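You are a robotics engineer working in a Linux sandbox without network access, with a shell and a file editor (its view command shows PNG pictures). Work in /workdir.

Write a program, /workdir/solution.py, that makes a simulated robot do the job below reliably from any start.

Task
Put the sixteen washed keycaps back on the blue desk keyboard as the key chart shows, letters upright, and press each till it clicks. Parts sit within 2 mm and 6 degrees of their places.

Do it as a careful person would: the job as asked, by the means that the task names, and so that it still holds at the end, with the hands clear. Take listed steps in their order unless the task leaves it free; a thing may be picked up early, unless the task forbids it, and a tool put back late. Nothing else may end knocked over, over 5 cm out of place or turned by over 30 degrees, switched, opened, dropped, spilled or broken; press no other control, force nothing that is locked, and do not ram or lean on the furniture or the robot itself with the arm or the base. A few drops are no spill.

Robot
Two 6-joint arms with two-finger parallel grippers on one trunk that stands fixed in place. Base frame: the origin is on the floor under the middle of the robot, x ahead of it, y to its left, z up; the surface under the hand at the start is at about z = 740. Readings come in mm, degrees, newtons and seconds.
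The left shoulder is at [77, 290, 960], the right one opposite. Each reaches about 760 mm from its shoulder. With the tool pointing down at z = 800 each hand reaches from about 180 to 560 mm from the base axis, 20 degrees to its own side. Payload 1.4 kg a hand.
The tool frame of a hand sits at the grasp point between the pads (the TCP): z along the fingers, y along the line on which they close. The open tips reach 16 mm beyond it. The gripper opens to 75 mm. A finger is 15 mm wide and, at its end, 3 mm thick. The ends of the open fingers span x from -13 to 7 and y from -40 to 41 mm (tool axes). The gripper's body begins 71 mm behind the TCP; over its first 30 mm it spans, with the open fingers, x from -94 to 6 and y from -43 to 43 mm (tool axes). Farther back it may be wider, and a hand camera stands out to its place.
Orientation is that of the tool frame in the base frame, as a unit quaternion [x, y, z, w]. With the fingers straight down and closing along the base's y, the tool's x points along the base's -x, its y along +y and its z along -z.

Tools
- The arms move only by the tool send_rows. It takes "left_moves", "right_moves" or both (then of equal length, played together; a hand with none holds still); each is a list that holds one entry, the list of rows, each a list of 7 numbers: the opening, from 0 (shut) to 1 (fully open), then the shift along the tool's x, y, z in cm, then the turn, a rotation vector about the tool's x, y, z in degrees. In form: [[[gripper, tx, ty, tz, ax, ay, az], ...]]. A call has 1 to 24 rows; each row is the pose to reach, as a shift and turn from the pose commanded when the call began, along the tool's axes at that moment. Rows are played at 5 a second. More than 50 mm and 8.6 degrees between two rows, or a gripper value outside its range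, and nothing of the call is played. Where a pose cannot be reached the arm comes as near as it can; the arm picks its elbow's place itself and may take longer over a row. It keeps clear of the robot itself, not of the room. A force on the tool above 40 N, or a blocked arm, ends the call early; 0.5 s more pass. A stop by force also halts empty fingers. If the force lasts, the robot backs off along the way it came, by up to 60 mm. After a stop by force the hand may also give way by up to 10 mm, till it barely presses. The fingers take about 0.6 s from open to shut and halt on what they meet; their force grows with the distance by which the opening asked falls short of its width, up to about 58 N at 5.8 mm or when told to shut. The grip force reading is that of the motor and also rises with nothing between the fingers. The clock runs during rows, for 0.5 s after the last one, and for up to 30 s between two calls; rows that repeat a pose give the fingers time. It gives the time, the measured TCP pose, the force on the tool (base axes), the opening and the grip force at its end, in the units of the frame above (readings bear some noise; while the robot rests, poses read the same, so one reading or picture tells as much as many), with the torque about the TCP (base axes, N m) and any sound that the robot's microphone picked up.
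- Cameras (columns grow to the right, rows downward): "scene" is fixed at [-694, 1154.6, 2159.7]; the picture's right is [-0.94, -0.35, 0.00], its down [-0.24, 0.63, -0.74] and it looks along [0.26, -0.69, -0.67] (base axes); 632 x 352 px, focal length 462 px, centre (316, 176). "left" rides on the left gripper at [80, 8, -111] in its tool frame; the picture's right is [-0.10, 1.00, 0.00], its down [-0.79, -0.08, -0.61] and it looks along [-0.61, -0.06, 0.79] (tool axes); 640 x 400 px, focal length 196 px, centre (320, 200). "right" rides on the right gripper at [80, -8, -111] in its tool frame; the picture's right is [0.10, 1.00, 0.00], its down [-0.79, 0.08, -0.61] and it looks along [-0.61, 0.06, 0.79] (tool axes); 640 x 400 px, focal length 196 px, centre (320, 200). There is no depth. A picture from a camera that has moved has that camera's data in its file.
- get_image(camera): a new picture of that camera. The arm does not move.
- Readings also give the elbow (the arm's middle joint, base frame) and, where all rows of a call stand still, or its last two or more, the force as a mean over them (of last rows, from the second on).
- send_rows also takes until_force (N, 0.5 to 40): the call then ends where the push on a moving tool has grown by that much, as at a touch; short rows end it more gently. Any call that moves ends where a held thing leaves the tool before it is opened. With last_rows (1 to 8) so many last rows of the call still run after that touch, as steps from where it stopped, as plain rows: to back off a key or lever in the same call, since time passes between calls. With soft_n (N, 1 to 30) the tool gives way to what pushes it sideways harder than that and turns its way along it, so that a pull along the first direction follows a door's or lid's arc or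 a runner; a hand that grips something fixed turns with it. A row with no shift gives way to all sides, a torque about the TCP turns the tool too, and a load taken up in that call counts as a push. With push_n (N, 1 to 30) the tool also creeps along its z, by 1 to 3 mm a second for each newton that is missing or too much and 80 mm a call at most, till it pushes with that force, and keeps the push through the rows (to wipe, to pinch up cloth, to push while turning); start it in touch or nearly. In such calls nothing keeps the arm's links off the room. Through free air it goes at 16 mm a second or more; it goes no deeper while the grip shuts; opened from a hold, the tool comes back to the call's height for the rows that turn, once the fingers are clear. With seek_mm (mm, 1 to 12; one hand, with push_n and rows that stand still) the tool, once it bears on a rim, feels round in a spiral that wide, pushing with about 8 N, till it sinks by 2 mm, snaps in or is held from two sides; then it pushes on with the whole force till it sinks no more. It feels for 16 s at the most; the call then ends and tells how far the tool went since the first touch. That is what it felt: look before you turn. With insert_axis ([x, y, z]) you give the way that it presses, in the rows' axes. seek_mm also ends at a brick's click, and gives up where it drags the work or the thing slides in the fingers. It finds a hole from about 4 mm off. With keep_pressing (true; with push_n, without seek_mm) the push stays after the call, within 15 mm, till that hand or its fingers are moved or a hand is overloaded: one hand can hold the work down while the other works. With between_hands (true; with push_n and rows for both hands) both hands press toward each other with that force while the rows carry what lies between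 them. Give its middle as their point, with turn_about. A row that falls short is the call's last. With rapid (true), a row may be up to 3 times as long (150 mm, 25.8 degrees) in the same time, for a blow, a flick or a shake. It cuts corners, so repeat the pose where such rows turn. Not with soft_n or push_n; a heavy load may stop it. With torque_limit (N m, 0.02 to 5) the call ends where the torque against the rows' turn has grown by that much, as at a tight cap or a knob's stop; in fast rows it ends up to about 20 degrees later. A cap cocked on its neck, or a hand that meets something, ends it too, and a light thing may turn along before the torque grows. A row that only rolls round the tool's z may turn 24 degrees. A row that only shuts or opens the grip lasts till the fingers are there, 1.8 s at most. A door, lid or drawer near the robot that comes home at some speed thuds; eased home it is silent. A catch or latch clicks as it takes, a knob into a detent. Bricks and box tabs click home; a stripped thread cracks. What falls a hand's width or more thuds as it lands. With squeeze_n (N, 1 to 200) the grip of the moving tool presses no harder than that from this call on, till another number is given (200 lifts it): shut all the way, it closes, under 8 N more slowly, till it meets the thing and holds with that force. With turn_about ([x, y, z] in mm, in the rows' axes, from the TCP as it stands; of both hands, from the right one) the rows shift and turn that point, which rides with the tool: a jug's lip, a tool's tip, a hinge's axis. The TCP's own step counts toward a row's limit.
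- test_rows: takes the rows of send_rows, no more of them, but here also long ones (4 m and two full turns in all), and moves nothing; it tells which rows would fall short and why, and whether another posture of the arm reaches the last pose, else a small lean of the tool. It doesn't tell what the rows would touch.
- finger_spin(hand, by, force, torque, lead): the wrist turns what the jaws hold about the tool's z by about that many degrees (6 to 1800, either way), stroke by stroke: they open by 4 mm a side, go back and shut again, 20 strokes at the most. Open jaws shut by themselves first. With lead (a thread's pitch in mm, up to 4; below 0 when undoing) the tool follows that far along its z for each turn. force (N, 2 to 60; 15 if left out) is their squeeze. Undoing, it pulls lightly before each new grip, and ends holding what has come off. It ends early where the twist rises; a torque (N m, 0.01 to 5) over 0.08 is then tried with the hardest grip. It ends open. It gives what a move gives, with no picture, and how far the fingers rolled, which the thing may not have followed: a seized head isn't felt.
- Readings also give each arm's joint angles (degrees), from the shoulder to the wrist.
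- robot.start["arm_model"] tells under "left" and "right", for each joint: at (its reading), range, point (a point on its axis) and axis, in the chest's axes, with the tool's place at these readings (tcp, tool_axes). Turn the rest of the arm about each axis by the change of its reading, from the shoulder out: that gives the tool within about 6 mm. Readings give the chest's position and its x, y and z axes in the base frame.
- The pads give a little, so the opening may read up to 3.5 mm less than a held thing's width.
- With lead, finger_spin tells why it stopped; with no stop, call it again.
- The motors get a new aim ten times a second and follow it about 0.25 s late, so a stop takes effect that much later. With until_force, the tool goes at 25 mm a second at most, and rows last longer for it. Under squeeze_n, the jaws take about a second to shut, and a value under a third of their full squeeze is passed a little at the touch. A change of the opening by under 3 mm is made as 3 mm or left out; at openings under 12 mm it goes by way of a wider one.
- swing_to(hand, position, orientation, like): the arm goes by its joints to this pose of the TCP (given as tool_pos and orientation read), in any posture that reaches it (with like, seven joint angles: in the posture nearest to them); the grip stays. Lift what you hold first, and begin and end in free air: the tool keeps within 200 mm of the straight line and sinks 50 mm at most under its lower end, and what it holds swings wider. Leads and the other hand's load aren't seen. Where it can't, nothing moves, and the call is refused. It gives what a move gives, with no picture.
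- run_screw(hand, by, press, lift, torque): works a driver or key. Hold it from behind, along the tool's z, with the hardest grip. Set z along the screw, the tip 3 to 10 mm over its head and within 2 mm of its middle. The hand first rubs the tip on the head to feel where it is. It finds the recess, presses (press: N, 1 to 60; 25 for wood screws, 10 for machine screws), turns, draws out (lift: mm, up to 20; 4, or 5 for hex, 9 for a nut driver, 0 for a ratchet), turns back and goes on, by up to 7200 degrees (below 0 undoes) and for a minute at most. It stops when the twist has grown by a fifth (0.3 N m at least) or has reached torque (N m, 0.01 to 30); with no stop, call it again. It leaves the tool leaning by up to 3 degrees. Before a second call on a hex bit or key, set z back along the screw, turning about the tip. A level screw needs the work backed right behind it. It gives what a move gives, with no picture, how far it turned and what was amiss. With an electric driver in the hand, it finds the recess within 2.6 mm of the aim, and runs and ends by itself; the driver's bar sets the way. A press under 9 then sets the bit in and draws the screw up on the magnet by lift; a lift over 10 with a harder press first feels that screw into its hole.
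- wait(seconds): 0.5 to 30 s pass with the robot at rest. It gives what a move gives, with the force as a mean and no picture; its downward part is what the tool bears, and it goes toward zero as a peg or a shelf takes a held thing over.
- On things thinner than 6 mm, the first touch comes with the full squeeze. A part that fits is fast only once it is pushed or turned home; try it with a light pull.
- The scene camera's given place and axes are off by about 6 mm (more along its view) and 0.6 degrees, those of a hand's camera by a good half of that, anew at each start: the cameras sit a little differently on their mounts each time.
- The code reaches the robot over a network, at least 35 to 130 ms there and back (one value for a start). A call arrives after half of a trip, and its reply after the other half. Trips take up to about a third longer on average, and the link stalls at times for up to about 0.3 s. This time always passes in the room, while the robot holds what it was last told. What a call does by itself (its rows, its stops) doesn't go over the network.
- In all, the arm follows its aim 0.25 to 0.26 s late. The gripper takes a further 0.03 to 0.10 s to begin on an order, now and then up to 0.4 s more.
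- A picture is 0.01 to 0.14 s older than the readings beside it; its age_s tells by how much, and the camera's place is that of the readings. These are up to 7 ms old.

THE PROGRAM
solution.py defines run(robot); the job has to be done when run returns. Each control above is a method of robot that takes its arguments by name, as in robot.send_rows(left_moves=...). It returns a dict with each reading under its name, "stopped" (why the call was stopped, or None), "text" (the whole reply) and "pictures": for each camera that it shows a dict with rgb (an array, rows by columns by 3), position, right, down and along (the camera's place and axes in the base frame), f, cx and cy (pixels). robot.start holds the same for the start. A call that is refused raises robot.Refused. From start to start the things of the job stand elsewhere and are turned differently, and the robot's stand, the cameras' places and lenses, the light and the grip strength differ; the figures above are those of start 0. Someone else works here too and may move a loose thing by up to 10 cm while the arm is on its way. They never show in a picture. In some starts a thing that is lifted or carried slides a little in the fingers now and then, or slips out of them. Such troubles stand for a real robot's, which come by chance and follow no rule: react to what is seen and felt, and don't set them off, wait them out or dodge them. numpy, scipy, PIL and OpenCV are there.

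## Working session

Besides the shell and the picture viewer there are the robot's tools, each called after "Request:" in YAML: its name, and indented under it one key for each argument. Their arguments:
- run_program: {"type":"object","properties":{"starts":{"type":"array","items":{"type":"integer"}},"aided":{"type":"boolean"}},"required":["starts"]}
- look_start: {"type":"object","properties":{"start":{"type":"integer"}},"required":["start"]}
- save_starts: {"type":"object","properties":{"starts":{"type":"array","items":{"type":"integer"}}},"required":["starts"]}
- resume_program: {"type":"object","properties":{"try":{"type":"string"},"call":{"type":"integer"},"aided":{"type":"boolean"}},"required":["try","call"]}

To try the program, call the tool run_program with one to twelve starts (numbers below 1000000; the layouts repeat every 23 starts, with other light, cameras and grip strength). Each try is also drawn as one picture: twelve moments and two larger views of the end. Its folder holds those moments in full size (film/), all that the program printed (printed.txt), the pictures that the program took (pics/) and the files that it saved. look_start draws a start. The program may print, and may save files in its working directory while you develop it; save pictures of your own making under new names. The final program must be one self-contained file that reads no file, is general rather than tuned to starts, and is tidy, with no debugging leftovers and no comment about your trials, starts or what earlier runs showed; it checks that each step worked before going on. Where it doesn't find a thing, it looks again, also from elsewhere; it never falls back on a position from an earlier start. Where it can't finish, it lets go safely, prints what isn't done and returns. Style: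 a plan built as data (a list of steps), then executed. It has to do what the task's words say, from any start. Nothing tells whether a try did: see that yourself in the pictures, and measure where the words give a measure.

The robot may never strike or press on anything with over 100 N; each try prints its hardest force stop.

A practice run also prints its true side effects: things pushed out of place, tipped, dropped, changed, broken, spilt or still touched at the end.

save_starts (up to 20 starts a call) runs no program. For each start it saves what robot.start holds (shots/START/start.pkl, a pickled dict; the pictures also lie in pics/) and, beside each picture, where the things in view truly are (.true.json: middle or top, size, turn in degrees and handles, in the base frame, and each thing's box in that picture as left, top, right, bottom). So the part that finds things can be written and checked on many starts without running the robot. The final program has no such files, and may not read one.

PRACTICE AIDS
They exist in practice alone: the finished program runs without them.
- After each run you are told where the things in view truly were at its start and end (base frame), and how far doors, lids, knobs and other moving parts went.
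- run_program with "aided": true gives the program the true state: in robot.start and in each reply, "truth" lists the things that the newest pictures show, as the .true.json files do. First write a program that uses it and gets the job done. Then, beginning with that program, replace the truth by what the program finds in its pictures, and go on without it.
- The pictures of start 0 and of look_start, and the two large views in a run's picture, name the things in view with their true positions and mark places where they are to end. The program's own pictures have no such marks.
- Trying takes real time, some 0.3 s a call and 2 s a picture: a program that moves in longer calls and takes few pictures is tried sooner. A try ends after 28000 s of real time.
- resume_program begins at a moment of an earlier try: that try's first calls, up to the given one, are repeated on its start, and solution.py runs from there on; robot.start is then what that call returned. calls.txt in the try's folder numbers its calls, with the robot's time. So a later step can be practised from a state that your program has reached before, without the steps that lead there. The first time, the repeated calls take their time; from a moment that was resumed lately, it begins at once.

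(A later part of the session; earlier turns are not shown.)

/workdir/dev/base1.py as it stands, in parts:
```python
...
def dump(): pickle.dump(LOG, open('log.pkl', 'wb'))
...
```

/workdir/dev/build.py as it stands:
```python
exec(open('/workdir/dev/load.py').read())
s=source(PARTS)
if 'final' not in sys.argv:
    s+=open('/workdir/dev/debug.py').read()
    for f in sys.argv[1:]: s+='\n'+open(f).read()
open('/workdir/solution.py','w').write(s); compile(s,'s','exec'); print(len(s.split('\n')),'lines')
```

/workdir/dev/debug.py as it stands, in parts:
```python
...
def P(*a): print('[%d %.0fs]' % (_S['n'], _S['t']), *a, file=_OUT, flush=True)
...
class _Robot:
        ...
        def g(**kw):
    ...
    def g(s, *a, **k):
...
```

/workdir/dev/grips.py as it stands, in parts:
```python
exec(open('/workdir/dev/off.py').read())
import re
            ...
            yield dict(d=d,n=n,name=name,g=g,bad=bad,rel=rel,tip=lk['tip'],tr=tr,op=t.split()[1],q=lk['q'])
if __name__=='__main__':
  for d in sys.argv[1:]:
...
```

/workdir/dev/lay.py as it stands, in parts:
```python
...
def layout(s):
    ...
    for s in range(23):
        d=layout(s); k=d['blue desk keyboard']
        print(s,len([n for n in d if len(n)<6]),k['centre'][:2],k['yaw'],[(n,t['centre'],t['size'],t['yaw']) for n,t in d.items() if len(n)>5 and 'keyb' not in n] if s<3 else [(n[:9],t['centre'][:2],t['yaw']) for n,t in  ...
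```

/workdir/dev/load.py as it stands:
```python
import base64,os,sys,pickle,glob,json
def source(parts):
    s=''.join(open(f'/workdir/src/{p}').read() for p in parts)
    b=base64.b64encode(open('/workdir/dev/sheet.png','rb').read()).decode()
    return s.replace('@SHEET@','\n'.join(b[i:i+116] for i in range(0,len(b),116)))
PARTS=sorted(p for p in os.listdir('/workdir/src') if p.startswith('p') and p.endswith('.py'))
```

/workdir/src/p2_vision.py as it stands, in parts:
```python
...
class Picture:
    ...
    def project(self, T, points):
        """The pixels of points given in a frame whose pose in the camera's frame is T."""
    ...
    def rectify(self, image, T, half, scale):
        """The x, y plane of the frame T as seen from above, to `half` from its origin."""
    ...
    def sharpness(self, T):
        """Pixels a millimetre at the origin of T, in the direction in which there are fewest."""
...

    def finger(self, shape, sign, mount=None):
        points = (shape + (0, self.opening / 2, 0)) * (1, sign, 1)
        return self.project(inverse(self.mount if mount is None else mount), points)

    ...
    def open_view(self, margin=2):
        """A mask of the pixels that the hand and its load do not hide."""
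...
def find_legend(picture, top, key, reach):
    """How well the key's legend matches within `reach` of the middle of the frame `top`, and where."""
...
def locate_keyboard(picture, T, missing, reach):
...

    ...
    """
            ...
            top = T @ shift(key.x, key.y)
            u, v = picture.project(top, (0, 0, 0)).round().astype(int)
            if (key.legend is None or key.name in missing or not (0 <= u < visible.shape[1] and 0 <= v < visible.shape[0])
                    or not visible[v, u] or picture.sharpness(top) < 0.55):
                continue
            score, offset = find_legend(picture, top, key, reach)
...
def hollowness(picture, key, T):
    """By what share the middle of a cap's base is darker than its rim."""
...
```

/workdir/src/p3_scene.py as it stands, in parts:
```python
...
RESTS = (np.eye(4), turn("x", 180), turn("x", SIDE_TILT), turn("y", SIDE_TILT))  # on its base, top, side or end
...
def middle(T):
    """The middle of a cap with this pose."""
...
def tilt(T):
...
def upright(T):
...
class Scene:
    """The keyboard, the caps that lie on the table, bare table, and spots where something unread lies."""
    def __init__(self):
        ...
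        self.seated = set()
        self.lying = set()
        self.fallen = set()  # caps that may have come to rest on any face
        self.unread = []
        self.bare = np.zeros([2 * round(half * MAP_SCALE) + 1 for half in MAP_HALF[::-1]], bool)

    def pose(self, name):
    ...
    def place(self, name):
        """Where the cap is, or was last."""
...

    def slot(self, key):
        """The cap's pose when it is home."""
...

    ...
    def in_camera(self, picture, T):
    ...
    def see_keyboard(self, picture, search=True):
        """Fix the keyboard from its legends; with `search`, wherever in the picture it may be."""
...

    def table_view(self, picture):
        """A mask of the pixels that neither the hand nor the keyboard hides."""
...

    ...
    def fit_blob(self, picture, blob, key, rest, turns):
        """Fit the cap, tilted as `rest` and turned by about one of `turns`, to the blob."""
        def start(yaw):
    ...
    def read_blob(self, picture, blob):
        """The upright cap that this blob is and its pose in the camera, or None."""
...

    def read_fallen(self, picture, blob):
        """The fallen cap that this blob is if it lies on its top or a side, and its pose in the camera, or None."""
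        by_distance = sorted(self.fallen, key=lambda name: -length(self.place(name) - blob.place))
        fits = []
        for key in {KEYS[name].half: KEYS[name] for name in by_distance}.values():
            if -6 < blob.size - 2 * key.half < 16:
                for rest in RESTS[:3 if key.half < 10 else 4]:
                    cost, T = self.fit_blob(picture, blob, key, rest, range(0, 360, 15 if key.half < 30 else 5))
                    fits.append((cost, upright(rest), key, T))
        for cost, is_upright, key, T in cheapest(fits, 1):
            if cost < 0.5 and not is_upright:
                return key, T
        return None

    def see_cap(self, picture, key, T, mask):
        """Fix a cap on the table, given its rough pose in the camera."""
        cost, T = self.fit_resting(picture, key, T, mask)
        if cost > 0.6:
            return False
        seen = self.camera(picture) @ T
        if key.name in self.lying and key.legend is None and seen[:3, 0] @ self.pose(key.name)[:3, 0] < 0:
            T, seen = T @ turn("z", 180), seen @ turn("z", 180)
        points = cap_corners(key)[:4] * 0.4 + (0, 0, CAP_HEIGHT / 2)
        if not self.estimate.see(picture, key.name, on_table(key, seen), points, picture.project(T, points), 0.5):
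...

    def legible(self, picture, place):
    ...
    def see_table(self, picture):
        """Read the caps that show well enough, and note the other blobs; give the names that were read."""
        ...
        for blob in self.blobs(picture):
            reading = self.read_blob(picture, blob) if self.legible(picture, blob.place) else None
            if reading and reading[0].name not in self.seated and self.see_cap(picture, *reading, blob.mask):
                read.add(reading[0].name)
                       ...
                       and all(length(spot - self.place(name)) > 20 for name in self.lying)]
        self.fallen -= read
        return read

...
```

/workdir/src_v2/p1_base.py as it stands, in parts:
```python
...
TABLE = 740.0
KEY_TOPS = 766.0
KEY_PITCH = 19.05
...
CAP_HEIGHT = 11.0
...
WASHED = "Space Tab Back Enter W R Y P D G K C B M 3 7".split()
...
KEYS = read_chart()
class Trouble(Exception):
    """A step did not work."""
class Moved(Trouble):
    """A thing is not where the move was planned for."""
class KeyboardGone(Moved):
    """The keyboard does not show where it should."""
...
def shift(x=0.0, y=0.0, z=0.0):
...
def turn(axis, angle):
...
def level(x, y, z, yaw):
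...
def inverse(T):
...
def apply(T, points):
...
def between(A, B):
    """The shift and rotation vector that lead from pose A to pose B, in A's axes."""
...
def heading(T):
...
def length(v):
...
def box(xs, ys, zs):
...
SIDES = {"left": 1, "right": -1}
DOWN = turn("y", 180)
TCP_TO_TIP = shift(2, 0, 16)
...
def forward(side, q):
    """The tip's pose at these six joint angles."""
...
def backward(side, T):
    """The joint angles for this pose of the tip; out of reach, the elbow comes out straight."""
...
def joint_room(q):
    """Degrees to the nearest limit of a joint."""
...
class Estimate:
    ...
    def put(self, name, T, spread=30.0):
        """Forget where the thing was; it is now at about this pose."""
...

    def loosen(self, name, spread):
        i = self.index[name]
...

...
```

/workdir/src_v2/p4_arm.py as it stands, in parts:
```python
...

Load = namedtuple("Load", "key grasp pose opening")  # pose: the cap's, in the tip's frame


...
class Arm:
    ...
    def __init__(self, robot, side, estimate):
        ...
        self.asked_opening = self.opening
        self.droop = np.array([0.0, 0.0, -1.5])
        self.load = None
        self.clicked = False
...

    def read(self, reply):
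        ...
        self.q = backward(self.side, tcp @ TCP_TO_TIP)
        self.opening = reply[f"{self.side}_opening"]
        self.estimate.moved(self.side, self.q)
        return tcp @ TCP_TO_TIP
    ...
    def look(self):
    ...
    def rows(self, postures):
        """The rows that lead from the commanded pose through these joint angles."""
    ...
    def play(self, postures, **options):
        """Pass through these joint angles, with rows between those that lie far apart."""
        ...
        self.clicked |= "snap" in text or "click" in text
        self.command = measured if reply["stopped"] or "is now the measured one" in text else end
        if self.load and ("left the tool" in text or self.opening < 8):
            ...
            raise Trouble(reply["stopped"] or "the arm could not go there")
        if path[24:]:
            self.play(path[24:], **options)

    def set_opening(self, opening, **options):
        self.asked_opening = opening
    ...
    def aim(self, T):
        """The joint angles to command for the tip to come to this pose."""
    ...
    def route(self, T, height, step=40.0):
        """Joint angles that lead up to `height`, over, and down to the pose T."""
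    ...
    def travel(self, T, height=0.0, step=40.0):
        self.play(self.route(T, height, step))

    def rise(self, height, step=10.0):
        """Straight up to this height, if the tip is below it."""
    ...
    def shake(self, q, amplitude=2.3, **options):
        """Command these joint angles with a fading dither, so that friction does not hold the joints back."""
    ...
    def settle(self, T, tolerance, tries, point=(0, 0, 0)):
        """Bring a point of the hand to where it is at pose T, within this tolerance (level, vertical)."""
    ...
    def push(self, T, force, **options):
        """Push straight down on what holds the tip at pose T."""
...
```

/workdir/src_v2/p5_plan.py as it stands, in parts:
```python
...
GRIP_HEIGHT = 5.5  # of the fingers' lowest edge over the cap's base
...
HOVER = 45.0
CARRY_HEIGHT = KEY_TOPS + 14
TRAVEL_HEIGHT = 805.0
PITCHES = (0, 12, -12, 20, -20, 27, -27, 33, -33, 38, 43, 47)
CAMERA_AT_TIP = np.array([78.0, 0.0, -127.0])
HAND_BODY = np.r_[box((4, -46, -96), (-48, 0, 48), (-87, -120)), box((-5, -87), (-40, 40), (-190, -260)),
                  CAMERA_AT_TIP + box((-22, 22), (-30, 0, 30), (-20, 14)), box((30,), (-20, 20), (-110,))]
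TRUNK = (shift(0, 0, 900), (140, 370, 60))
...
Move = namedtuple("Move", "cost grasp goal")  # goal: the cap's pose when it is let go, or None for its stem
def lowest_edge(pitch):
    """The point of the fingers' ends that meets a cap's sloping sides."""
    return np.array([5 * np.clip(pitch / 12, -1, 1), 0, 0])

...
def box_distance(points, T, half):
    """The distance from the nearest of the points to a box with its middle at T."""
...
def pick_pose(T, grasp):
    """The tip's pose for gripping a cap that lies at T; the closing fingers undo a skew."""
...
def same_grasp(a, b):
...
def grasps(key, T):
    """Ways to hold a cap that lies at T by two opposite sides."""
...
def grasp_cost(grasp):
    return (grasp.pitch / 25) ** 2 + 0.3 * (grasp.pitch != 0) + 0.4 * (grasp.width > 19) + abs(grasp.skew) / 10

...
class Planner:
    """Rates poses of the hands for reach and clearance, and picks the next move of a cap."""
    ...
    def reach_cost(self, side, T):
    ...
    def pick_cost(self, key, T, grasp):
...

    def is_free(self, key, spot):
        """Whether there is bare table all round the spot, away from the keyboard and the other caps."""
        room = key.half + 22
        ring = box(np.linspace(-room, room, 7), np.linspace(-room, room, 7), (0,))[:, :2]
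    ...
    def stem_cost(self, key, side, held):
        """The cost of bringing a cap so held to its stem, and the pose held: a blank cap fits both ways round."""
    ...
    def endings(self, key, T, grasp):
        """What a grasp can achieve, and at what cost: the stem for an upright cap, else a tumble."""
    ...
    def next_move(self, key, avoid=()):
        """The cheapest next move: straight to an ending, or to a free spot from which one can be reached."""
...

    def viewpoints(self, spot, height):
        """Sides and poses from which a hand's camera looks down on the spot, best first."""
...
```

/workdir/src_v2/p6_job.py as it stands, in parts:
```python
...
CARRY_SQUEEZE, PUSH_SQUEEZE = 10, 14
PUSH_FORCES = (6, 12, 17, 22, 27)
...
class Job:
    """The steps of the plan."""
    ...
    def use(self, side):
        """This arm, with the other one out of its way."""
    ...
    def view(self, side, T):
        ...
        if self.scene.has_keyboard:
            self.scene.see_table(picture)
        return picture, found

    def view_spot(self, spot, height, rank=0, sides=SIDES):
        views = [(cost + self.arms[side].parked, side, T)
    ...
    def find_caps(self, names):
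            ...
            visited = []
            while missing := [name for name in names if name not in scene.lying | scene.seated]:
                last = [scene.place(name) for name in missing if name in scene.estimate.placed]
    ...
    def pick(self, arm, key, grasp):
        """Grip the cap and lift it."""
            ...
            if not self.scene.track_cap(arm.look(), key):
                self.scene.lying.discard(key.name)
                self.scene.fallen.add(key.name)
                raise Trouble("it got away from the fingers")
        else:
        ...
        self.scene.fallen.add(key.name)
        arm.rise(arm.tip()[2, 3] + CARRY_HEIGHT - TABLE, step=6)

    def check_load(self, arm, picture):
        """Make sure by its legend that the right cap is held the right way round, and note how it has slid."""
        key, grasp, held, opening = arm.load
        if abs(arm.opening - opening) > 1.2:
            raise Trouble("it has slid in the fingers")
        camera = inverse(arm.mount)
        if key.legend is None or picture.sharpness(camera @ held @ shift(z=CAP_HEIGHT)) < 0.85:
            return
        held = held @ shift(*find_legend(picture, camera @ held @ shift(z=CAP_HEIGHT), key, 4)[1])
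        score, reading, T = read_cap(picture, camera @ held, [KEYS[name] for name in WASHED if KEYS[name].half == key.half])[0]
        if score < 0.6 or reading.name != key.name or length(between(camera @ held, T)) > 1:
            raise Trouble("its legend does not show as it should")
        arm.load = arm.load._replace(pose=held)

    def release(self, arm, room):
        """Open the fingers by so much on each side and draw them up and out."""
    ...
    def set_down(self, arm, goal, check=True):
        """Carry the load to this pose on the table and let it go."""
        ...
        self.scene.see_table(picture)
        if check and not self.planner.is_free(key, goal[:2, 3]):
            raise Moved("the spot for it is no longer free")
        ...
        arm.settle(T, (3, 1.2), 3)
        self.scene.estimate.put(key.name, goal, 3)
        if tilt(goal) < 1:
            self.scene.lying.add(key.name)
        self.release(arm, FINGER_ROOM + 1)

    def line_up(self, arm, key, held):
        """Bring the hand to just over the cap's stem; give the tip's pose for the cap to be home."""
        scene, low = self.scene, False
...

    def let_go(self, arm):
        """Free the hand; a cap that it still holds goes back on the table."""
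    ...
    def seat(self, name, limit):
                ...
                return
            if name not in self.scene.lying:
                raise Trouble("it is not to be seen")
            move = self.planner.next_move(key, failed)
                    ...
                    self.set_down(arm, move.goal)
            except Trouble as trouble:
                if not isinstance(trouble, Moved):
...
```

```bash
cd /workdir && python3 - <<'E'
def edit(p,*pairs):
    p='/workdir/src/'+p; s=open(p).read()
    for a,b in zip(pairs[::2],pairs[1::2]):
        assert s.count(a)==1,(p,a,s.count(a)); s=s.replace(a,b)
    open(p,'w').write(s)
def span(p,a,b):
    s=open('/workdir/src/'+p).read(); i=s.index(a); return s[i:s.index(b,i)] if b else s[i:]
open('/workdir/dev/ed.py','w').write('''def edit(p,*pairs):
    p='/workdir/src/'+p; s=open(p).read()
    for a,b in zip(pairs[::2],pairs[1::2]):
        assert s.count(a)==1,(p,a,s.count(a)); s=s.replace(a,b)
    open(p,'w').write(s)
def span(p,a,b=None):
    s=open('/workdir/src/'+p).read(); i=s.index(a); return s[i:s.index(b,i)] if b else s[i:]
''')
edit('p2_vision.py',
'''    def finger(self, shape''','''    def shows(self, T, mask, sharpness):
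        """Whether the origin of T lies within the mask and is at least this sharp."""
        u, v = self.project(T, (0, 0, 0)).round().astype(int)
        return 0 <= u < mask.shape[1] and 0 <= v < mask.shape[0] and mask[v, u] and self.sharpness(T) >= sharpness

    def finger(self, shape''',
span('p2_vision.py','            u, v = picture.project(top, (0, 0, 0))','                continue'),
'''            if key.legend is None or key.name in missing or not picture.shows(top, visible, 0.55):
''')
edit('p3_scene.py',
'''        self.lying = set()
        self.fallen = set()  # caps that may have come to rest on any face
''','''        self.on_stem = set()  # caps that were last seen on their stems, clicked or not
        self.lying = set()
''',
'''    def slot(self, key):''','''    def astray(self):
        """The caps that were seen once, but are neither on their stems nor known to stand upright."""
        standing = {name for name in self.lying if upright(self.pose(name))}
        return [name for name in WASHED if name in self.estimate.placed and name not in self.seated | self.on_stem | standing]

    def slot(self, key):''',
'''    def table_view(self, picture):''','''    def see_stems(self, picture):
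        """Note which caps show on their stems, in a picture in which the keyboard has been fixed."""
        visible = picture.open_view(10)
        for key in (KEYS[name] for name in WASHED if name not in self.lying):
            top = self.in_camera(picture, self.slot(key) @ shift(z=CAP_HEIGHT))
            if not picture.shows(top, visible, 0.8):
                continue
            if key.legend is None:
                bar, row = (picture.rectify(picture.grey, top @ shift(y=y), (30, 4), 1) for y in (0, KEY_PITCH))
                score = np.percentile(bar, 25) / max(np.percentile(row, 85), 1.0)
            else:
                score = find_legend(picture, top, key, 3)[0]
            if score > 0.72:
                self.on_stem.add(key.name)
            elif score < 0.5:
                self.on_stem.discard(key.name)

    def table_view(self, picture):''',
span('p3_scene.py','    def read_fallen','    def see_cap'),
'''    def read_fallen(self, picture, blob):
        """The stray cap that this blob is if it lies on its top or a side, and its pose in the camera, or None."""
        def distance(name):
            return length(self.place(name) - blob.place)

        if picture.load or any(distance(name) < 15 and upright(self.pose(name)) for name in self.lying):
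            return None
        strays = sorted((name for name in self.astray() if distance(name) < 220), key=distance, reverse=True)
        for key in {KEYS[name].half: KEYS[name] for name in strays}.values():
            if -6 < blob.size - 2 * key.half < 16:
                turns = range(0, 360, 15 if key.half < 30 else 5)
                standing, on_top, *on_side = (self.fit_blob(picture, blob, key, rest, turns) for rest in RESTS)
                if on_top[0] < 0.55 and hollowness(picture, key, on_top[1]) > 0.08:
                    return key, on_top[1]
                cost, T = min(on_side, key=first)
                if cost < min(0.5, 0.85 * standing[0], 0.85 * on_top[0]):
                    return key, T
        return None

''',
'''            reading = self.read_blob(picture, blob) if self.legible(picture, blob.place) else None
''','''            reading = None
            if self.legible(picture, blob.place):
                reading = self.read_blob(picture, blob)
                if reading is None or reading[0].legend is None:
                    reading = self.read_fallen(picture, blob) or reading
''',
'''        self.fallen -= read
''','''        self.on_stem -= read
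''',
'''        if key.name in self.lying and key.legend is None and seen[:3, 0] @ self.pose(key.name)[:3, 0] < 0:
            T, seen = T @ turn("z", 180), seen @ turn("z", 180)
''','''        if key.name in self.lying and (key.legend is None or not upright(seen)):
            alike = [turn("z", yaw) for yaw in range(0, 360, 90 if key.half < 10 else 180)]
            same = min(alike, key=lambda U: length(between(self.pose(key.name), seen @ U)[3:]))
            T, seen = T @ same, seen @ same
''')
edit('p1_base.py',
'''    def loosen(self, name, spread):''','''    def lose(self, name, T):
        """The thing has fallen from about this pose."""
        self.put(name, shift(*T[:2, 3], TABLE))

    def loosen(self, name, spread):''')
edit('p4_arm.py',
'''        self.droop = np.array([0.0, 0.0, -1.5])
''','''        self.command_known = True
        self.droop = USUAL_DROOP
''',
'''
Load = namedtuple''','''USUAL_DROOP = np.array([0.0, 0.0, -1.5])

Load = namedtuple''',
'''        self.opening = reply[f"{self.side}_opening"]
''','''        self.opening, self.joint_readings = reply[f"{self.side}_opening"], reply[f"{self.side}_joint angles"]
''',
span('p4_arm.py','        self.command = measured if','        if path[24:]'),
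'''        stopped = reply["stopped"] or "is now the measured one" in text
        self.command = measured if stopped else end
        self.command_known &= not (stopped or "out of reach" in text)
        if self.load and ("left the tool" in text or self.opening < 8):
            self.estimate.lose(self.load.key.name, self.tip() @ self.load.pose)
            self.load = None
            raise Moved("it slipped from the fingers")
        if stopped or ("out of reach" in text and length(between(measured, end)[:3]) > 50):
            raise Trouble(reply["stopped"] or "the arm could not go there")
''',
'''    def set_opening(self''','''    def anchor(self):
        """In free air, command the present pose anew: after a stop, the pose commanded is not known well."""
        tcp = forward(self.side, self.q) @ inverse(TCP_TO_TIP)
        with contextlib.suppress(self.robot.Refused):
            self.read(self.robot.swing_to(hand=self.side, position=tcp[:3, 3].tolist(), like=list(self.joint_readings),
                                          orientation=Rotation.from_matrix(tcp[:3, :3]).as_quat().tolist()))
            self.command, self.command_known, self.droop = tcp @ TCP_TO_TIP, True, USUAL_DROOP

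    def set_opening(self''',
'''        self.play(self.route(T, height, step))
''','''        if not self.command_known and self.tip()[2, 3] > KEY_TOPS + 12:
            self.anchor()
        self.play(self.route(T, height, step))
''')
edit('p5_plan.py',
'CARRY_HEIGHT = KEY_TOPS + 14','CARRY_HEIGHT = KEY_TOPS + 18',
'PITCHES = (0, 12, -12,','PITCHES = (12, -12,',
'''    return np.array([5 * np.clip(pitch / 12, -1, 1), 0, 0])''','''    return np.array([math.copysign(5, pitch), 0, 0])''',
' + 0.3 * (grasp.pitch != 0)','',
'''    def is_free(self, key, spot):''','''    def is_free(self, key, spot, margin=22):''',
'room = key.half + 22','room = key.half + margin')
edit('p6_job.py',
'''            self.scene.see_table(picture)
        return picture, found''','''            self.scene.see_table(picture)
        if found:
            self.scene.see_stems(picture)
        return picture, found''',
'''if name not in scene.lying | scene.seated]:''','''if name not in scene.lying | scene.on_stem | scene.seated]:''',
'''                self.scene.lying.discard(key.name)
                self.scene.fallen.add(key.name)
                raise Trouble("it got''','''                self.scene.lying.discard(key.name)
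                raise Trouble("it got''',
'''        self.scene.fallen.add(key.name)
        arm.rise(''','''        arm.rise(''',
span('p6_job.py','    def check_load','    def release'),
'''    def check_load(self, arm, picture):
        """Make sure that the cap is still held as it was, and note by its legend how it has slid."""
        key, _, held, opening = arm.load
        if abs(arm.opening - opening) > 1.6:
            raise Trouble("it has slid in the fingers")
        top = inverse(arm.mount) @ held @ shift(z=CAP_HEIGHT)
        if key.legend is not None and picture.sharpness(top) > 0.85:
            score, offset = find_legend(picture, top, key, 5)
            along = np.cross(held[1, :3], (0, 0, 1))  # the only level way in which the fingers let it slide
            if score > 0.7:
                arm.load = arm.load._replace(pose=held @ shift(*along * (along[:2] @ offset)))

''',
'is_free(key, goal[:2, 3]):','is_free(key, goal[:2, 3], 12):',
'''        self.scene.estimate.put(key.name, goal, 3)
        if tilt(goal) < 1:
            self.scene.lying.add(key.name)
''','''        if tilt(goal) < 1:
            self.scene.estimate.put(key.name, goal, 3)
            self.scene.lying.add(key.name)
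        else:
            self.scene.estimate.lose(key.name, goal)
''',
span('p6_job.py','    def line_up','    def let_go'),
'''    def sight_keyboard(self, arm):
        """Where the fingers hide the keys, look from nearer the keyboard's middle."""
        board, tip = self.scene.pose("keyboard"), arm.tip()
        in_view = apply(inverse(board), apply(tip, (45, 0, 0)))[:2]
        aside = board[:2, :2] @ (np.clip(in_view, (-95, -20), (95, 20)) - in_view)
        T = shift(*aside, CARRY_HEIGHT + CAP_HEIGHT - tip[2, 3]) @ tip
        if self.planner.reach_cost(arm.side, T) < math.inf:
            arm.travel(T, T[2, 3], step=25)
        if not self.scene.see_keyboard(arm.look()):
            raise KeyboardGone("the keyboard is not where it was")

    def line_up(self, arm, key, held):
        """Bring the hand to just over the cap's stem; give the tip's pose for the cap to be home."""
        scene, low, hidden = self.scene, False, False
        for tries in range(8):
            cost, held = self.planner.stem_cost(key, arm.side, arm.load.pose if arm.load else held)
            if cost == math.inf:
                raise Moved("the hand can no longer reach the stem")
            home, base = scene.slot(key) @ inverse(held), held[:3, 3]
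            over = shift(z=CAP_HEIGHT + 4) @ home
            miss, askew = length((apply(arm.tip(), base) - apply(over, base))[:2]), length(between(arm.tip(), over)[3:])
            if low and miss < 1.2 + 0.15 * tries and askew < 1.6 + 0.25 * tries:
                return home, base
            low = miss < 12 and askew < 12
            if low:
                arm.settle(over, (0.9, 1.5), 3, base)
            else:
                carry = shift(z=CARRY_HEIGHT - KEY_TOPS - 4) @ over
                arm.travel(carry, carry[2, 3], step=25)
            picture = arm.look()
            if arm.load:
                self.check_load(arm, picture)
            scene.estimate.loosen("keyboard", 0.3)
            if not scene.see_keyboard(picture) and not hidden:
                self.sight_keyboard(arm)
                low, hidden = False, True
        raise Trouble("the hand does not come to rest over the stem")

    def push_home(self, arm, key, held):
        """Come down over the stem and push, harder and harder, till the cap clicks."""
        for _ in range(2):
            home, base = self.line_up(arm, key, held)
            arm.clicked = False
            try:
                arm.settle(shift(z=5) @ home, (1.0, 2.0), 3, base)
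                for force in PUSH_FORCES if arm.tip()[2, 3] < home[2, 3] + 9 else ():
                    if not arm.clicked:
                        arm.push(home, force, squeeze_n=PUSH_SQUEEZE)
                arm.shake(arm.aim(arm.tip()), 1.2)
            except Trouble:
                if not arm.clicked:
                    raise
            self.scene.estimate.loosen("keyboard", 1.5)
            if arm.clicked:
                return self.scene.seated.add(key.name)
            arm.rise(CARRY_HEIGHT + GRIP_HEIGHT, step=5)
        raise Trouble("it does not click")

    def insert(self, arm):
        """Carry the load to its stem, push it home and let it go."""
        self.push_home(arm, arm.load.key, arm.load.pose)
        self.release(arm, 1.7)

    def press(self, arm, key, grasp):
        """With shut fingers, push home a cap that has fallen onto its stem."""
        arm.set_opening(0)
        self.push_home(arm, key, inverse(shift(z=CAP_HEIGHT - GRIP_HEIGHT) @ grasp.hold))
        arm.rise(TRAVEL_HEIGHT - 15)

''',
span('p6_job.py','            if name not in self.scene.lying:\n                raise Trouble("it is not to be seen")','            except Trouble as trouble'),
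'''            if name not in self.scene.lying | self.scene.on_stem:
                raise Trouble("it is not to be seen")
            on_stem = name in self.scene.on_stem
            move = self.planner.pressing(key, failed) if on_stem else self.planner.next_move(key, failed)
            if move.cost > limit and not on_stem:
                return
            arm = self.use(move.grasp.side)
            try:
                if on_stem:
                    self.press(arm, key, move.grasp)
                else:
                    self.pick(arm, key, move.grasp)
                    self.insert(arm) if move.goal is None else self.set_down(arm, move.goal)
''')
edit('p5_plan.py','''    def viewpoints(self''','''    def pressing(self, key, avoid):
        """The handiest way to hold the fingers for pressing a cap that sits on its stem."""
        T = self.scene.slot(key)
        return min((Move(self.endings(key, T, grasp)[0][0] + 2 * sum(same_grasp(grasp, other) for other in avoid), grasp, None)
                    for grasp in grasps(key, T)), key=first)

    def viewpoints(self''')
E
sed -i "s/('l0 ','r0 ')/('l12 ','r12 ','l-12 ','r-12 ')/" /tmp/t6.py; cp /tmp/t6.py dev/t6.py; python3 dev/t6.py
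```

```text
0 3s Tab:r12 l-12 | W:r12 l-12 | Y:l20 | D:l20 | G:l20 | C:l20 | M:r43 l12
1 2s Tab:r12 l12 | Back:r-20 | Enter:l33 r-12 | R:l-33 r20 | D:l27 l12 | C:l33 | M:l12 r12 | 3:r27 | 7:l-12 r-12
2 2s Tab:l20 r12 | W:r20 | Y:l20 | P:r20 | G:r27 | K:r43 r12 | C:l33 r12 | M:l20 | 3:r-20 | 7:l27
3 2s Back:r27 r-12 | W:r12 l12 | R:l12 l12 | K:r27 | B:l12 l12 | M:l33 | 3:r-20 l12 | 7:l33 l12
4 1s Tab:FAIL | W:r-27 | C:l20 r-12 | 3:r-27 | 7:r38 l-12
5 3s Space:l20 | Tab:l43 l12 | Back:r20 | W:l27 | P:r33 | G:l20 | C:l47s28 l-12 | B:l27
6 3s Tab:r27 l12 | W:r-12 l12 | R:l38 l12 | Y:l33 l12 | P:r20 r12 | G:r27 | K:r12 l12 | M:l27 l12 | 3:r12 l-12 | 7:l-20 l-12
7 2s Tab:r12 l12 | Enter:l20 | W:r27 | Y:l12 l12 | D:l20 | C:l12 l-12 | 3:r12 l12 | 7:l20
8 3s Tab:r43 l-12 | Enter:l33 | Y:l47 l12 | P:r20 | D:FAIL | K:r20 | C:l47 l12 | 3:l27
9 2s Tab:r27 l12 | Enter:l12 r-12 | W:r12 l12 | R:l33 l12 | Y:l27 | D:l12 l12 | 3:l20 | 7:l12 r12
10 5s Tab:l12 r12 | Back:r27 | Enter:r20 r27 | W:l43 r12 | R:l12 r-12 | Y:r20 | D:l12 r-12 | G:r-20 | C:l12 r12 | 3:r27
11 2s Back:r12 l12 | Enter:l20 | Y:r27 | P:r27 | D:r20 | G:r12 l12 | M:r12 r12 | 7:r38 l12
12 1s Tab:r20 | D:l12 l12 | G:r12 r12 | M:l27 | 3:r20 | 7:l20
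13 2s Tab:r12 l-12 | W:r12 l-12 | R:l20 | P:l43 l12 | K:l38 l12 | C:r20
14 2s Tab:l20 | Back:r-20 r12 | W:l27 | P:r12 l12 | G:r27 | K:r27 | 3:r38 l12
15 2s Back:l20 r12 | Enter:l20 | R:r20 | D:l33 l-12 | G:r33 l12 | 3:r12 l12 | 7:l20
16 2s Tab:l27 | Enter:l12 r12 | W:r38s-14 r-20 | R:FAIL | D:r20 | K:r27 r12 | B:r33 r-12 | M:l12 r-12 | 3:r27 | 7:FAIL
17 2s Back:r-33 r12 | W:r27 l12 | Y:l-12 l12 | D:l20 | G:r27 | C:l-20 l12 | M:l20 l12 | 3:r33 | 7:l20
18 2s Tab:r12 l-12 | Back:l38 l12 | W:l20 | Y:r27 | G:r20 | C:l27 | 3:r-12 l-12 | 7:r20
19 2s Back:l20 | W:l33 l-12 | P:r-12 l12 | D:l27 l-12 | B:l33 l-12
20 1s Space:FAIL | Tab:l27 l12 | Enter:r27 | W:r27 | R:r20 | C:r33 l12 | M:r20 | 3:r27
21 1s Y:r38 l12 | D:r20 | K:r27 | C:l27
22 2s Tab:l33 | Enter:r38 r-12 | W:r27 | Y:r27 l12 | P:r-33 r12 | K:r27 | C:r43 l12 | M:l12 l12
```

```bash
cd /workdir && cat > /tmp/t14.py <<'E'
exec(open('/workdir/dev/off.py').read())
def scene(s):
    L=layout(s); sc=Scene(); k=L['blue desk keyboard']; sc.estimate.put('keyboard',level(*k['centre'][:2],766,k['yaw'])); sc.has_keyboard=True; sc.bare[:]=True
    for n in WASHED:
        if n in L: sc.estimate.put(n,level(*L[n]['centre'][:2],740,L[n]['yaw'])); sc.lying.add(n)
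    return sc,L
if __name__=='__main__':
  for s,n in ((4,'Tab'),(8,'D'),(16,'R'),(16,'7'),(20,'Space')):
    sc,L=scene(s); sc.lying={n}; pl=Planner(sc); key=KEYS[n]; T=sc.pose(n); k=L['blue desk keyboard']
    print(s,n,L[n]['centre'],L[n]['yaw'],'kbd',k['centre'],k['yaw'],'slot',sc.slot(key)[:2,3],'in kbd',between(sc.pose('keyboard'),T)[[0,1,5]])
    R=sorted(((pl.reach_cost(g.side,pick_pose(T,g)),pl.pick_cost(key,T,g),g.side,g.pitch,round(heading(pick_pose(T,g)@DOWN))) for g in grasps(key,T)))[:6]
    print('  ',[(round(a,1),round(b,1),*c) for a,b,*c in R])
    try: m=pl.next_move(key); print('   alone',m.cost,m.grasp.side,m.grasp.pitch,m.grasp.skew)
    except Trouble as e: print('   ',e)
E
python3 /tmp/t14.py
```

```text
4 Tab [437.0, -388.0, 745.0] 55.0 kbd [289.0, 2.0, 753.0] 38.0 slot [175.94 -62.15] in kbd [-123.48 -398.44   17.  ]
   [(0.0, np.float64(0.0), 'right', -27, -125), (0.0, np.float64(0.0), 'right', -27, 55), (0.0, np.float64(0.0), 'right', -20, -125), (0.0, np.float64(0.0), 'right', -20, 55), (0.0, np.float64(0.0), 'right', -12, -125), (0.0, np.float64(0.0), 'right', -12, -35)]
    no hand can bring it to its stem
8 D [629.0, 4.0, 745.0] -34.0 kbd [480.0, 46.0, 753.0] -91.0 slot [481.08 107.9 ] in kbd [ 39.39 149.71  57.  ]
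   [(np.float64(0.0), np.float64(inf), 'left', 47, -34), (np.float64(0.2), np.float64(inf), 'left', 43, -34), (np.float64(0.4), np.float64(inf), 'right', 47, 56), (np.float64(1.4), np.float64(inf), 'right', 43, 56), (np.float64(1.5), inf, 'left', 38, -34), (inf, inf, 'left', -33, -124)]
    no hand can bring it to its stem
16 R [670.0, -63.0, 745.0] -88.0 kbd [522.0, -115.0, 753.0] -89.0 slot [540.22 -67.05] in kbd [-49.41 148.88   1.  ]
   [(np.float64(0.4), np.float64(inf), 'right', 47, 2), (np.float64(1.5), np.float64(inf), 'right', 43, 2), (inf, inf, 'left', -33, -178), (inf, inf, 'left', -33, -88), (inf, inf, 'left', -33, 2), (inf, inf, 'left', -33, 92)]
    no hand can bring it to its stem
16 7 [676.0, -12.0, 745.0] -49.0 kbd [522.0, -115.0, 753.0] -89.0 slot [ 560.09 -114.34] in kbd [-100.3   155.77   40.  ]
   [(inf, inf, 'left', -33, -139), (inf, inf, 'left', -33, -49), (inf, inf, 'left', -33, 41), (inf, inf, 'left', -33, 131), (inf, inf, 'left', -27, -139), (inf, inf, 'left', -27, -49)]
    no hand can bring it to its stem
20 Space [618.0, 219.0, 745.0] -89.0 kbd [440.0, -24.0, 753.0] -92.0 slot [402.34 -10.77] in kbd [-249.06  169.41    3.  ]
   [(inf, inf, 'left', -33, -89), (inf, inf, 'left', -33, 91), (inf, inf, 'left', -27, -89), (inf, inf, 'left', -27, 91), (inf, inf, 'left', -20, -89), (inf, inf, 'left', -20, 91)]
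    no hand can bring it to its stem
```

```bash
cd /workdir && cat > dev/x5.py <<'E'
def _run(robot):
    job=Job(robot); rng=np.random.default_rng(int(robot.start['left_tool_pos'][0]*10)); D=[]
    for side in SIDES:
        arm=job.use(side); sg=SIDES[side]
        T0=shift(350,100*sg,830)@DOWN; arm.travel(T0,850); arm.settle(T0,(1,1),2)
        arm.command=shift(8,-6,9)@arm.command@turn('x',1.0); arm.command_known=False
        t=_S['t']; arm.anchor(); P('anchor',between(arm.command,forward(side,arm.q)),robot._r.wait(seconds=0.5)['time']-t)
        T1=shift(420,200*sg,800)@DOWN; arm.travel(T1,800); arm.settle(T1,(0.5,0.5),3)
        arm.travel(T0,850); arm.set_opening(18)
        n=0
        while n<220:
            T=level(rng.uniform(110,240),rng.uniform(-120,420)*sg,rng.uniform(745,800),rng.uniform(-180,180))@turn('y',180-rng.uniform(-42,45))
            q=backward(side,T)
            if joint_room(q)<4: continue
            n+=1; q0=backward(side,arm.command)
            r=robot.test_rows(**arm.rows([q0+(q-q0)*(i+1)/6 for i in range(6)])); D.append((side,T,r['text']))
        P(D[-1][2]); P(D[-2][2]); P(D[-3][2])
    _pk.dump(D,open('trunk.pkl','wb'))
E
python3 dev/build.py dev/x5.py
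```

```text
1716 lines
```

Request:
run_program:
  starts: [4]

```text
start 4: the program ran to its end; ended at 90 s after 462 calls; force stops 0; side effects: none; picture: runs/021_start4/film.png
truly, at the start (base frame, mm): blue desk keyboard middle [289.0, 2.0, 753.0], turned 38.0 degrees; three keycap middle [301.0, -249.0, 745.0], turned 63.0 degrees; seven keycap middle [595.0, 0.0, 745.0], turned 105.0 degrees; back keycap middle [386.0, -188.0, 745.0], turned 16.0 degrees; tab keycap middle [437.0, -388.0, 745.0], turned 55.0 degrees; letter w keycap middle [513.0, -220.0, 745.0], turned -95.0 degrees; letter r keycap middle [576.0, 351.0, 745.0], turned 115.0 degrees; letter y keycap middle [514.0, 237.0, 745.0], turned 151.0 degrees; letter p keycap middle [252.0, -166.0, 745.0], turned -77.0 degrees; letter d keycap middle [490.0, 304.0, 745.0], turned -115.0 degrees; letter k keycap middle [246.0, -204.0, 745.0], turned -63.0 degrees; enter keycap middle [495.0, 137.0, 745.0], turned -103.0 degrees; letter c keycap middle [528.0, 46.0, 745.0], turned -103.0 degrees; letter b keycap middle [443.0, -309.0, 745.0], turned -151.0 degrees; letter m keycap middle [442.0, 256.0, 745.0], turned 94.0 degrees; space bar middle [504.0, -45.0, 745.0], turned -135.0 degrees
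truly, at the end (base frame, mm): blue desk keyboard middle [289.0, 2.0, 753.0], turned 38.0 degrees; three keycap middle [301.0, -249.0, 745.0], turned 63.0 degrees; back keycap middle [386.0, -188.0, 745.0], turned 16.0 degrees; tab keycap middle [437.0, -388.0, 745.0], turned 55.0 degrees; letter w keycap middle [513.0, -220.0, 745.0], turned -95.0 degrees; letter r keycap middle [576.0, 351.0, 745.0], turned 115.0 degrees; letter y keycap middle [514.0, 237.0, 745.0], turned 151.0 degrees; letter p keycap middle [252.0, -166.0, 745.0], turned -77.0 degrees; letter d keycap middle [490.0, 304.0, 745.0], turned -115.0 degrees; letter k keycap middle [246.0, -204.0, 745.0], turned -63.0 degrees; enter keycap middle [495.0, 137.0, 745.0], turned -103.0 degrees; letter c keycap middle [528.0, 46.0, 745.0], turned -103.0 degrees; letter b keycap middle [443.0, -309.0, 745.0], turned -151.0 degrees; letter m keycap middle [442.0, 256.0, 745.0], turned 94.0 degrees; space bar middle [504.0, -45.0, 745.0], turned -135.0 degrees; green lithium cell middle [408.0, 460.0, 754.0], turned 180.0 degrees
```

```bash
cd /workdir && cut -c1-420 runs/021_start4/out.txt | head -40; python3 - <<'E'
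import pickle,re,collections
D=pickle.load(open('/workdir/runs/021_start4/trunk.pkl','rb'))
print(collections.Counter(re.sub(r'-?[\d.]+','N',t)[:200] for s,T,t in D).most_common(8))
E
```

```text
[3 6s]     settle True [-0.96  0.03 -0.59] droop [-0.34  0.01 -1.71]
[4 7s] anchor [-0.2  -0.13 -0.    0.11 -0.    0.11] 1.9000000000000004
[8 20s]     settle False [-0.26  0.76  0.41] droop [-0.77  0.65 -1.52]
[230 24s] left hand would fall short: row 5, 6 (row 5: the arm would meet the robot's body; short by 11.0 mm and 3.0 degrees; no clear posture reaches the last pose from here)
[230 24s] left hand would fall short: row 6 (row 6: the arm would meet the robot's body; short by 20.0 mm and 2.0 degrees; no clear posture reaches the last pose from here)
[230 24s] left hand would fall short: row 6 (row 6: the arm would meet the robot's body; short by 27.0 mm and 8.0 degrees; no clear posture reaches the last pose from here)
[233 53s]     settle True [-0.76  0.06  0.01] droop [-0.27  0.02 -1.5 ]
[234 54s] anchor [-0.4  -0.3   0.4  -0.    0.    0.11] 1.8999999999999986
[238 66s]     settle False [-0.36 -0.5   0.21] droop [-0.81 -0.3  -1.  ]
[460 70s] right hand would fall short: row 5, 6 (row 5: the arm would meet the robot's body; short by 10.0 mm and 5.0 degrees; no clear posture reaches the last pose from here)
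[460 70s] right hand would fall short: row 6 (row 6: the arm would meet the robot's body; short by 3.0 mm and 2.0 degrees; no clear posture reaches the last pose from here; it does with the tool turned by [-13.0, 7.0, -3.0] degrees about the base axes)
[460 70s] right hand would fall short: row 6 (row 6: the arm would meet the robot's body; short by 12.0 mm and 5.0 degrees; no clear posture reaches the last pose from here)
[460 70s] done real 116 missing ['Space', 'Tab', 'Back', 'Enter', 'W', 'R', 'Y', 'P', 'D', 'G', 'K', 'C', 'B', 'M', '3', '7']
[('every row is in reach', 137), ("right hand would fall short: row N, N (row N: the arm would meet the robot's body; short by N mm and N degrees; no clear posture reaches the last pose from here)", 56), ("left hand would fall short: row N, N (row N: the arm would meet the robot's body; short by N mm and N degrees; no clear posture reaches the last pose from here)", 46), ("left hand would fall short: row N (row N: the arm would meet the robot's body; short by N mm and N degrees; no clear posture reaches the last pose from here; it does with the tool turned by [N, N, N] ", 42), ("right hand would fall short: row N (row N: the arm would meet the robot's body; short by N mm and N degrees; no clear posture reaches the last pose from here; it does with the tool turned by [N, N, N]", 39), ("left hand would fall short: row N (row N: the arm would meet the robot's body; short by N mm and N degrees; no clear posture reaches the last pose from here)", 34), ("right hand would fall short: row N (row N: the arm would meet the robot's body; short by N mm and N degrees; no clear posture reaches the last pose from here)", 29), ("left hand would fall short: row N, N, N (row N: the arm would meet the robot's body; short by N mm and N degrees; no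 clear posture reaches the last pose from here)", 17)]
```

```bash
cd /workdir && cat > /tmp/t15.py <<'E'
exec(open('/workdir/dev/off.py').read())
import re
D=pickle.load(open('/workdir/runs/021_start4/trunk.pkl','rb'))
R=[]
for s,T,t in D:
    ok='every row' in t or not re.search(r'6 \(row',t)
    m=re.search(r'row 6: .*short by ([\d.]+)',t)
    body=apply(T,HAND_BODY); d=box_distance(body,*TRUNK); i=np.argmin([box_distance([p],*TRUNK) for p in body])
    R.append((d,ok,float(m[1]) if m else -1,*T[:3,3]*(1,SIDES[s],1),heading(T@DOWN)*SIDES[s],math.degrees(math.asin(T[2,0])),*HAND_BODY[i],*backward(s,T)))
R=np.array(R); R=R[R[:,0].argsort()]
for lo in range(-40,80,10): k=(R[:,0]>=lo)&(R[:,0]<lo+10); print(lo,k.sum(),int(R[k,1].sum()))
np.set_printoptions(precision=0,linewidth=200)
print(R[(R[:,0]>8)&(R[:,1]==0)][-25:]); print(R[(R[:,0]<0)&(R[:,1]==1)][:15])
E
python3 /tmp/t15.py
```

```text
-40 51 9
-30 43 3
-20 38 11
-10 42 11
0 28 20
10 27 20
20 25 25
30 17 14
40 8 8
50 4 4
60 2 2
70 1 1
[[   9.    0.   13.  198.  327.  760.   89.  -26.    4.   48. -120.    4.   -6.  164.   24.  116.   94.]
 [  10.    0.   10.  209.  327.  775.  104.   38.    4.  -48.  -87.  -56.   28.  144.   35.   63.   41.]
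 [  10.    0.    3.  231.   27.  772. -106.   18.  -96.   48. -120.   69.   45.   93.   56.  101.  -36.]
 [  11.    0.   22.  181.  351.  772.   93.   38.   56.  -30. -113.  -60.   33.  136.   43.   71.   27.]
 [  12.    0.   28.  172.  408.  788.  100.   17.  100.   30. -147.  -65.   14.  141.   39.   80.   34.]
 [  15.    0.    6.  206.  286.  763.   86.  -24.    4.  -48. -120.   17.   -3.  160.   29.  113.  105.]
 [  17.    0.    5.  234.  352.  786.   72.  -44.   -5.  -40. -190.   14.   -6.  162.   20.  133.   84.]
 [  18.    0.   11.  213.  358.  796.  114.    4.  -46.   48.  -87.  -41.   -7.  154.   34.   86.   73.]
 [  31.    0.   23.  220.  392.  779.  136.   12.  -46.  -48.  -87.  -56.    2.  154.   25.   79.   80.]
 [  33.    0.   14.  206.  400.  746.  113.   15.    4.   48.  -87.  -59.   20.  146.   22.   78.   53.]
 [  37.    0.    6.  171.  417.  788.   66.   34.  100.    0. -113.  -55.   37.  118.   59.   84.    8.]]
[[ -58.    1.   -1.  195.  104.  772.  -30.  -11.  100.   30. -147.   54.   10.  142.   18.   94.   24.]
 [ -58.    1.   -1.  172.  139.  788.    3.   -1.  100.  -30. -113.   46.    5.  144.   30.   91.   49.]
 [ -56.    1.   -1.  202.  155.  773.   35.  -12.  100.  -30. -147.   43.    3.  149.   25.  101.   78.]
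 [ -56.    1.   -1.  200.  158.  773.  -10.  -12.  100.  -30. -147.   44.    1.  151.   17.   97.   33.]
 [ -53.    1.   -1.  206.    4.  792.  -12.  -15.  100.  -30. -147.   64.   21.  120.   30.  102.   52.]
 [ -52.    1.   -1.  213.  230.  779.  -28.  -11.  100.  -30. -147.   25.   -6.  156.   19.   89.   -3.]
 [ -45.    1.   -1.  179. -107.  786.   10.    9.  100.   30. -113.   64.   47.   82.   54.   81.   74.]
 [ -44.    1.   -1.  207.  -40.  748.   27.   -6.  100.  -30. -147.   62.   37.  108.   36.   96.   89.]
 [ -42.    1.   -1.  220.  174.  758.   -3.   -9.  100.  -30. -147.   35.    9.  149.   16.   95.   32.]
 [ -39.    1.   -1.  161.  272.  765.   17.   21.  100.   30. -113.   -1.   19.  146.   35.   84.   15.]
 [ -37.    1.   -1.  188.  244.  751.   21.    8.  100.  -30. -113.    9.   13.  151.   23.   86.   30.]
 [ -35.    1.   -1.  181.  367.  763.    2.    8.  100.   30. -113.  -20.   11.  148.   28.   92.  -18.]
 [ -35.    1.   -1.  188.  254.  794.    8.   10.  100.  -30. -113.   10.    6.  145.   39.   87.   18.]
 [ -34.    1.   -1.  213.  245.  788.   -9.   -2.  100.  -30. -113.   18.    0.  148.   29.   90.    9.]
 [ -33.    1.   -1.  195.  401.  779.   48.   -5.  100.   30. -147.  -39.   -0.  151.   24.   91.   10.]]
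```

```bash
cd /workdir && cat > /tmp/t16.py <<'E'
exec(open('/workdir/dev/off.py').read())
import re
from scipy.optimize import differential_evolution
D=pickle.load(open('/workdir/runs/021_start4/trunk.pkl','rb'))
ok=np.array(['every row' in t or not re.search(r'6 \(row',t) for s,T,t in D])
Ts=np.array([T if s=='left' else np.diag([1,-1,1,1])@T@np.diag([1,-1,1,1]) for s,T,t in D])
def dist(P,x,y,z0,z1):
    W=np.einsum('nij,pj->npi',Ts[:,:3,:3],P)+Ts[:,None,:3,3]
    o=np.abs(W-(0,0,(z0+z1)/2))-(x,y,(z1-z0)/2); return (np.linalg.norm(np.maximum(o,0),axis=2)+np.minimum(o.max(2),0)).min(1)
def body(r,top): return np.r_[box((4,-46,-96),(-48,0,48),(-87,-120)),[(-46+r*math.cos(a),r*math.sin(a),z) for a in np.arange(12)*math.pi/6 for z in np.linspace(-120,-top,6)]]
def loss(v): d=dist(body(*v[4:6]),*v[:4]); return np.logaddexp(0,-d/3*(2*ok-1)).sum()
r=differential_evolution(loss,[(60,200),(300,450),(750,950),(880,1100),(25,70),(150,330)],seed=1,maxiter=40,popsize=10); print(r.x,r.fun)
d=dist(body(*r.x[4:6]),*r.x[:4]); print('err',((d>0)!=ok).sum(),np.sort(d[ok])[:8],np.sort(d[~ok])[-8:])
c=dist(np.array([[78.,0,-127]]),*r.x[:4]); print('camera in ok',np.sort(c[ok])[:20])
E
python3 /tmp/t16.py; python3 - <<'E'
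import cv2,numpy as np
a=cv2.imread('/workdir/runs/021_start4/pics/000_scene.png'); print(a.shape)
cv2.imwrite('/workdir/v/a.png',cv2.resize(a[60:300,150:480],None,fx=3.5,fy=3.5,interpolation=cv2.INTER_CUBIC))
E
```

```text
[161.32 450.   808.12 887.42  57.39 172.65] 121.66260231375875
err 41 [-10.03  -9.53  -9.47  -8.84  -8.4   -8.31  -7.87  -7.07] [10.22 10.81 11.14 11.6  13.57 24.73 26.15 28.15]
camera in ok [-20.85 -15.53  -6.46  -6.27  -5.01  -2.91   0.2    1.32   1.44   2.17   3.35   4.99   6.44   6.97   9.29  10.12  10.13  10.97  11.66  12.07]
(352, 632, 3)
```

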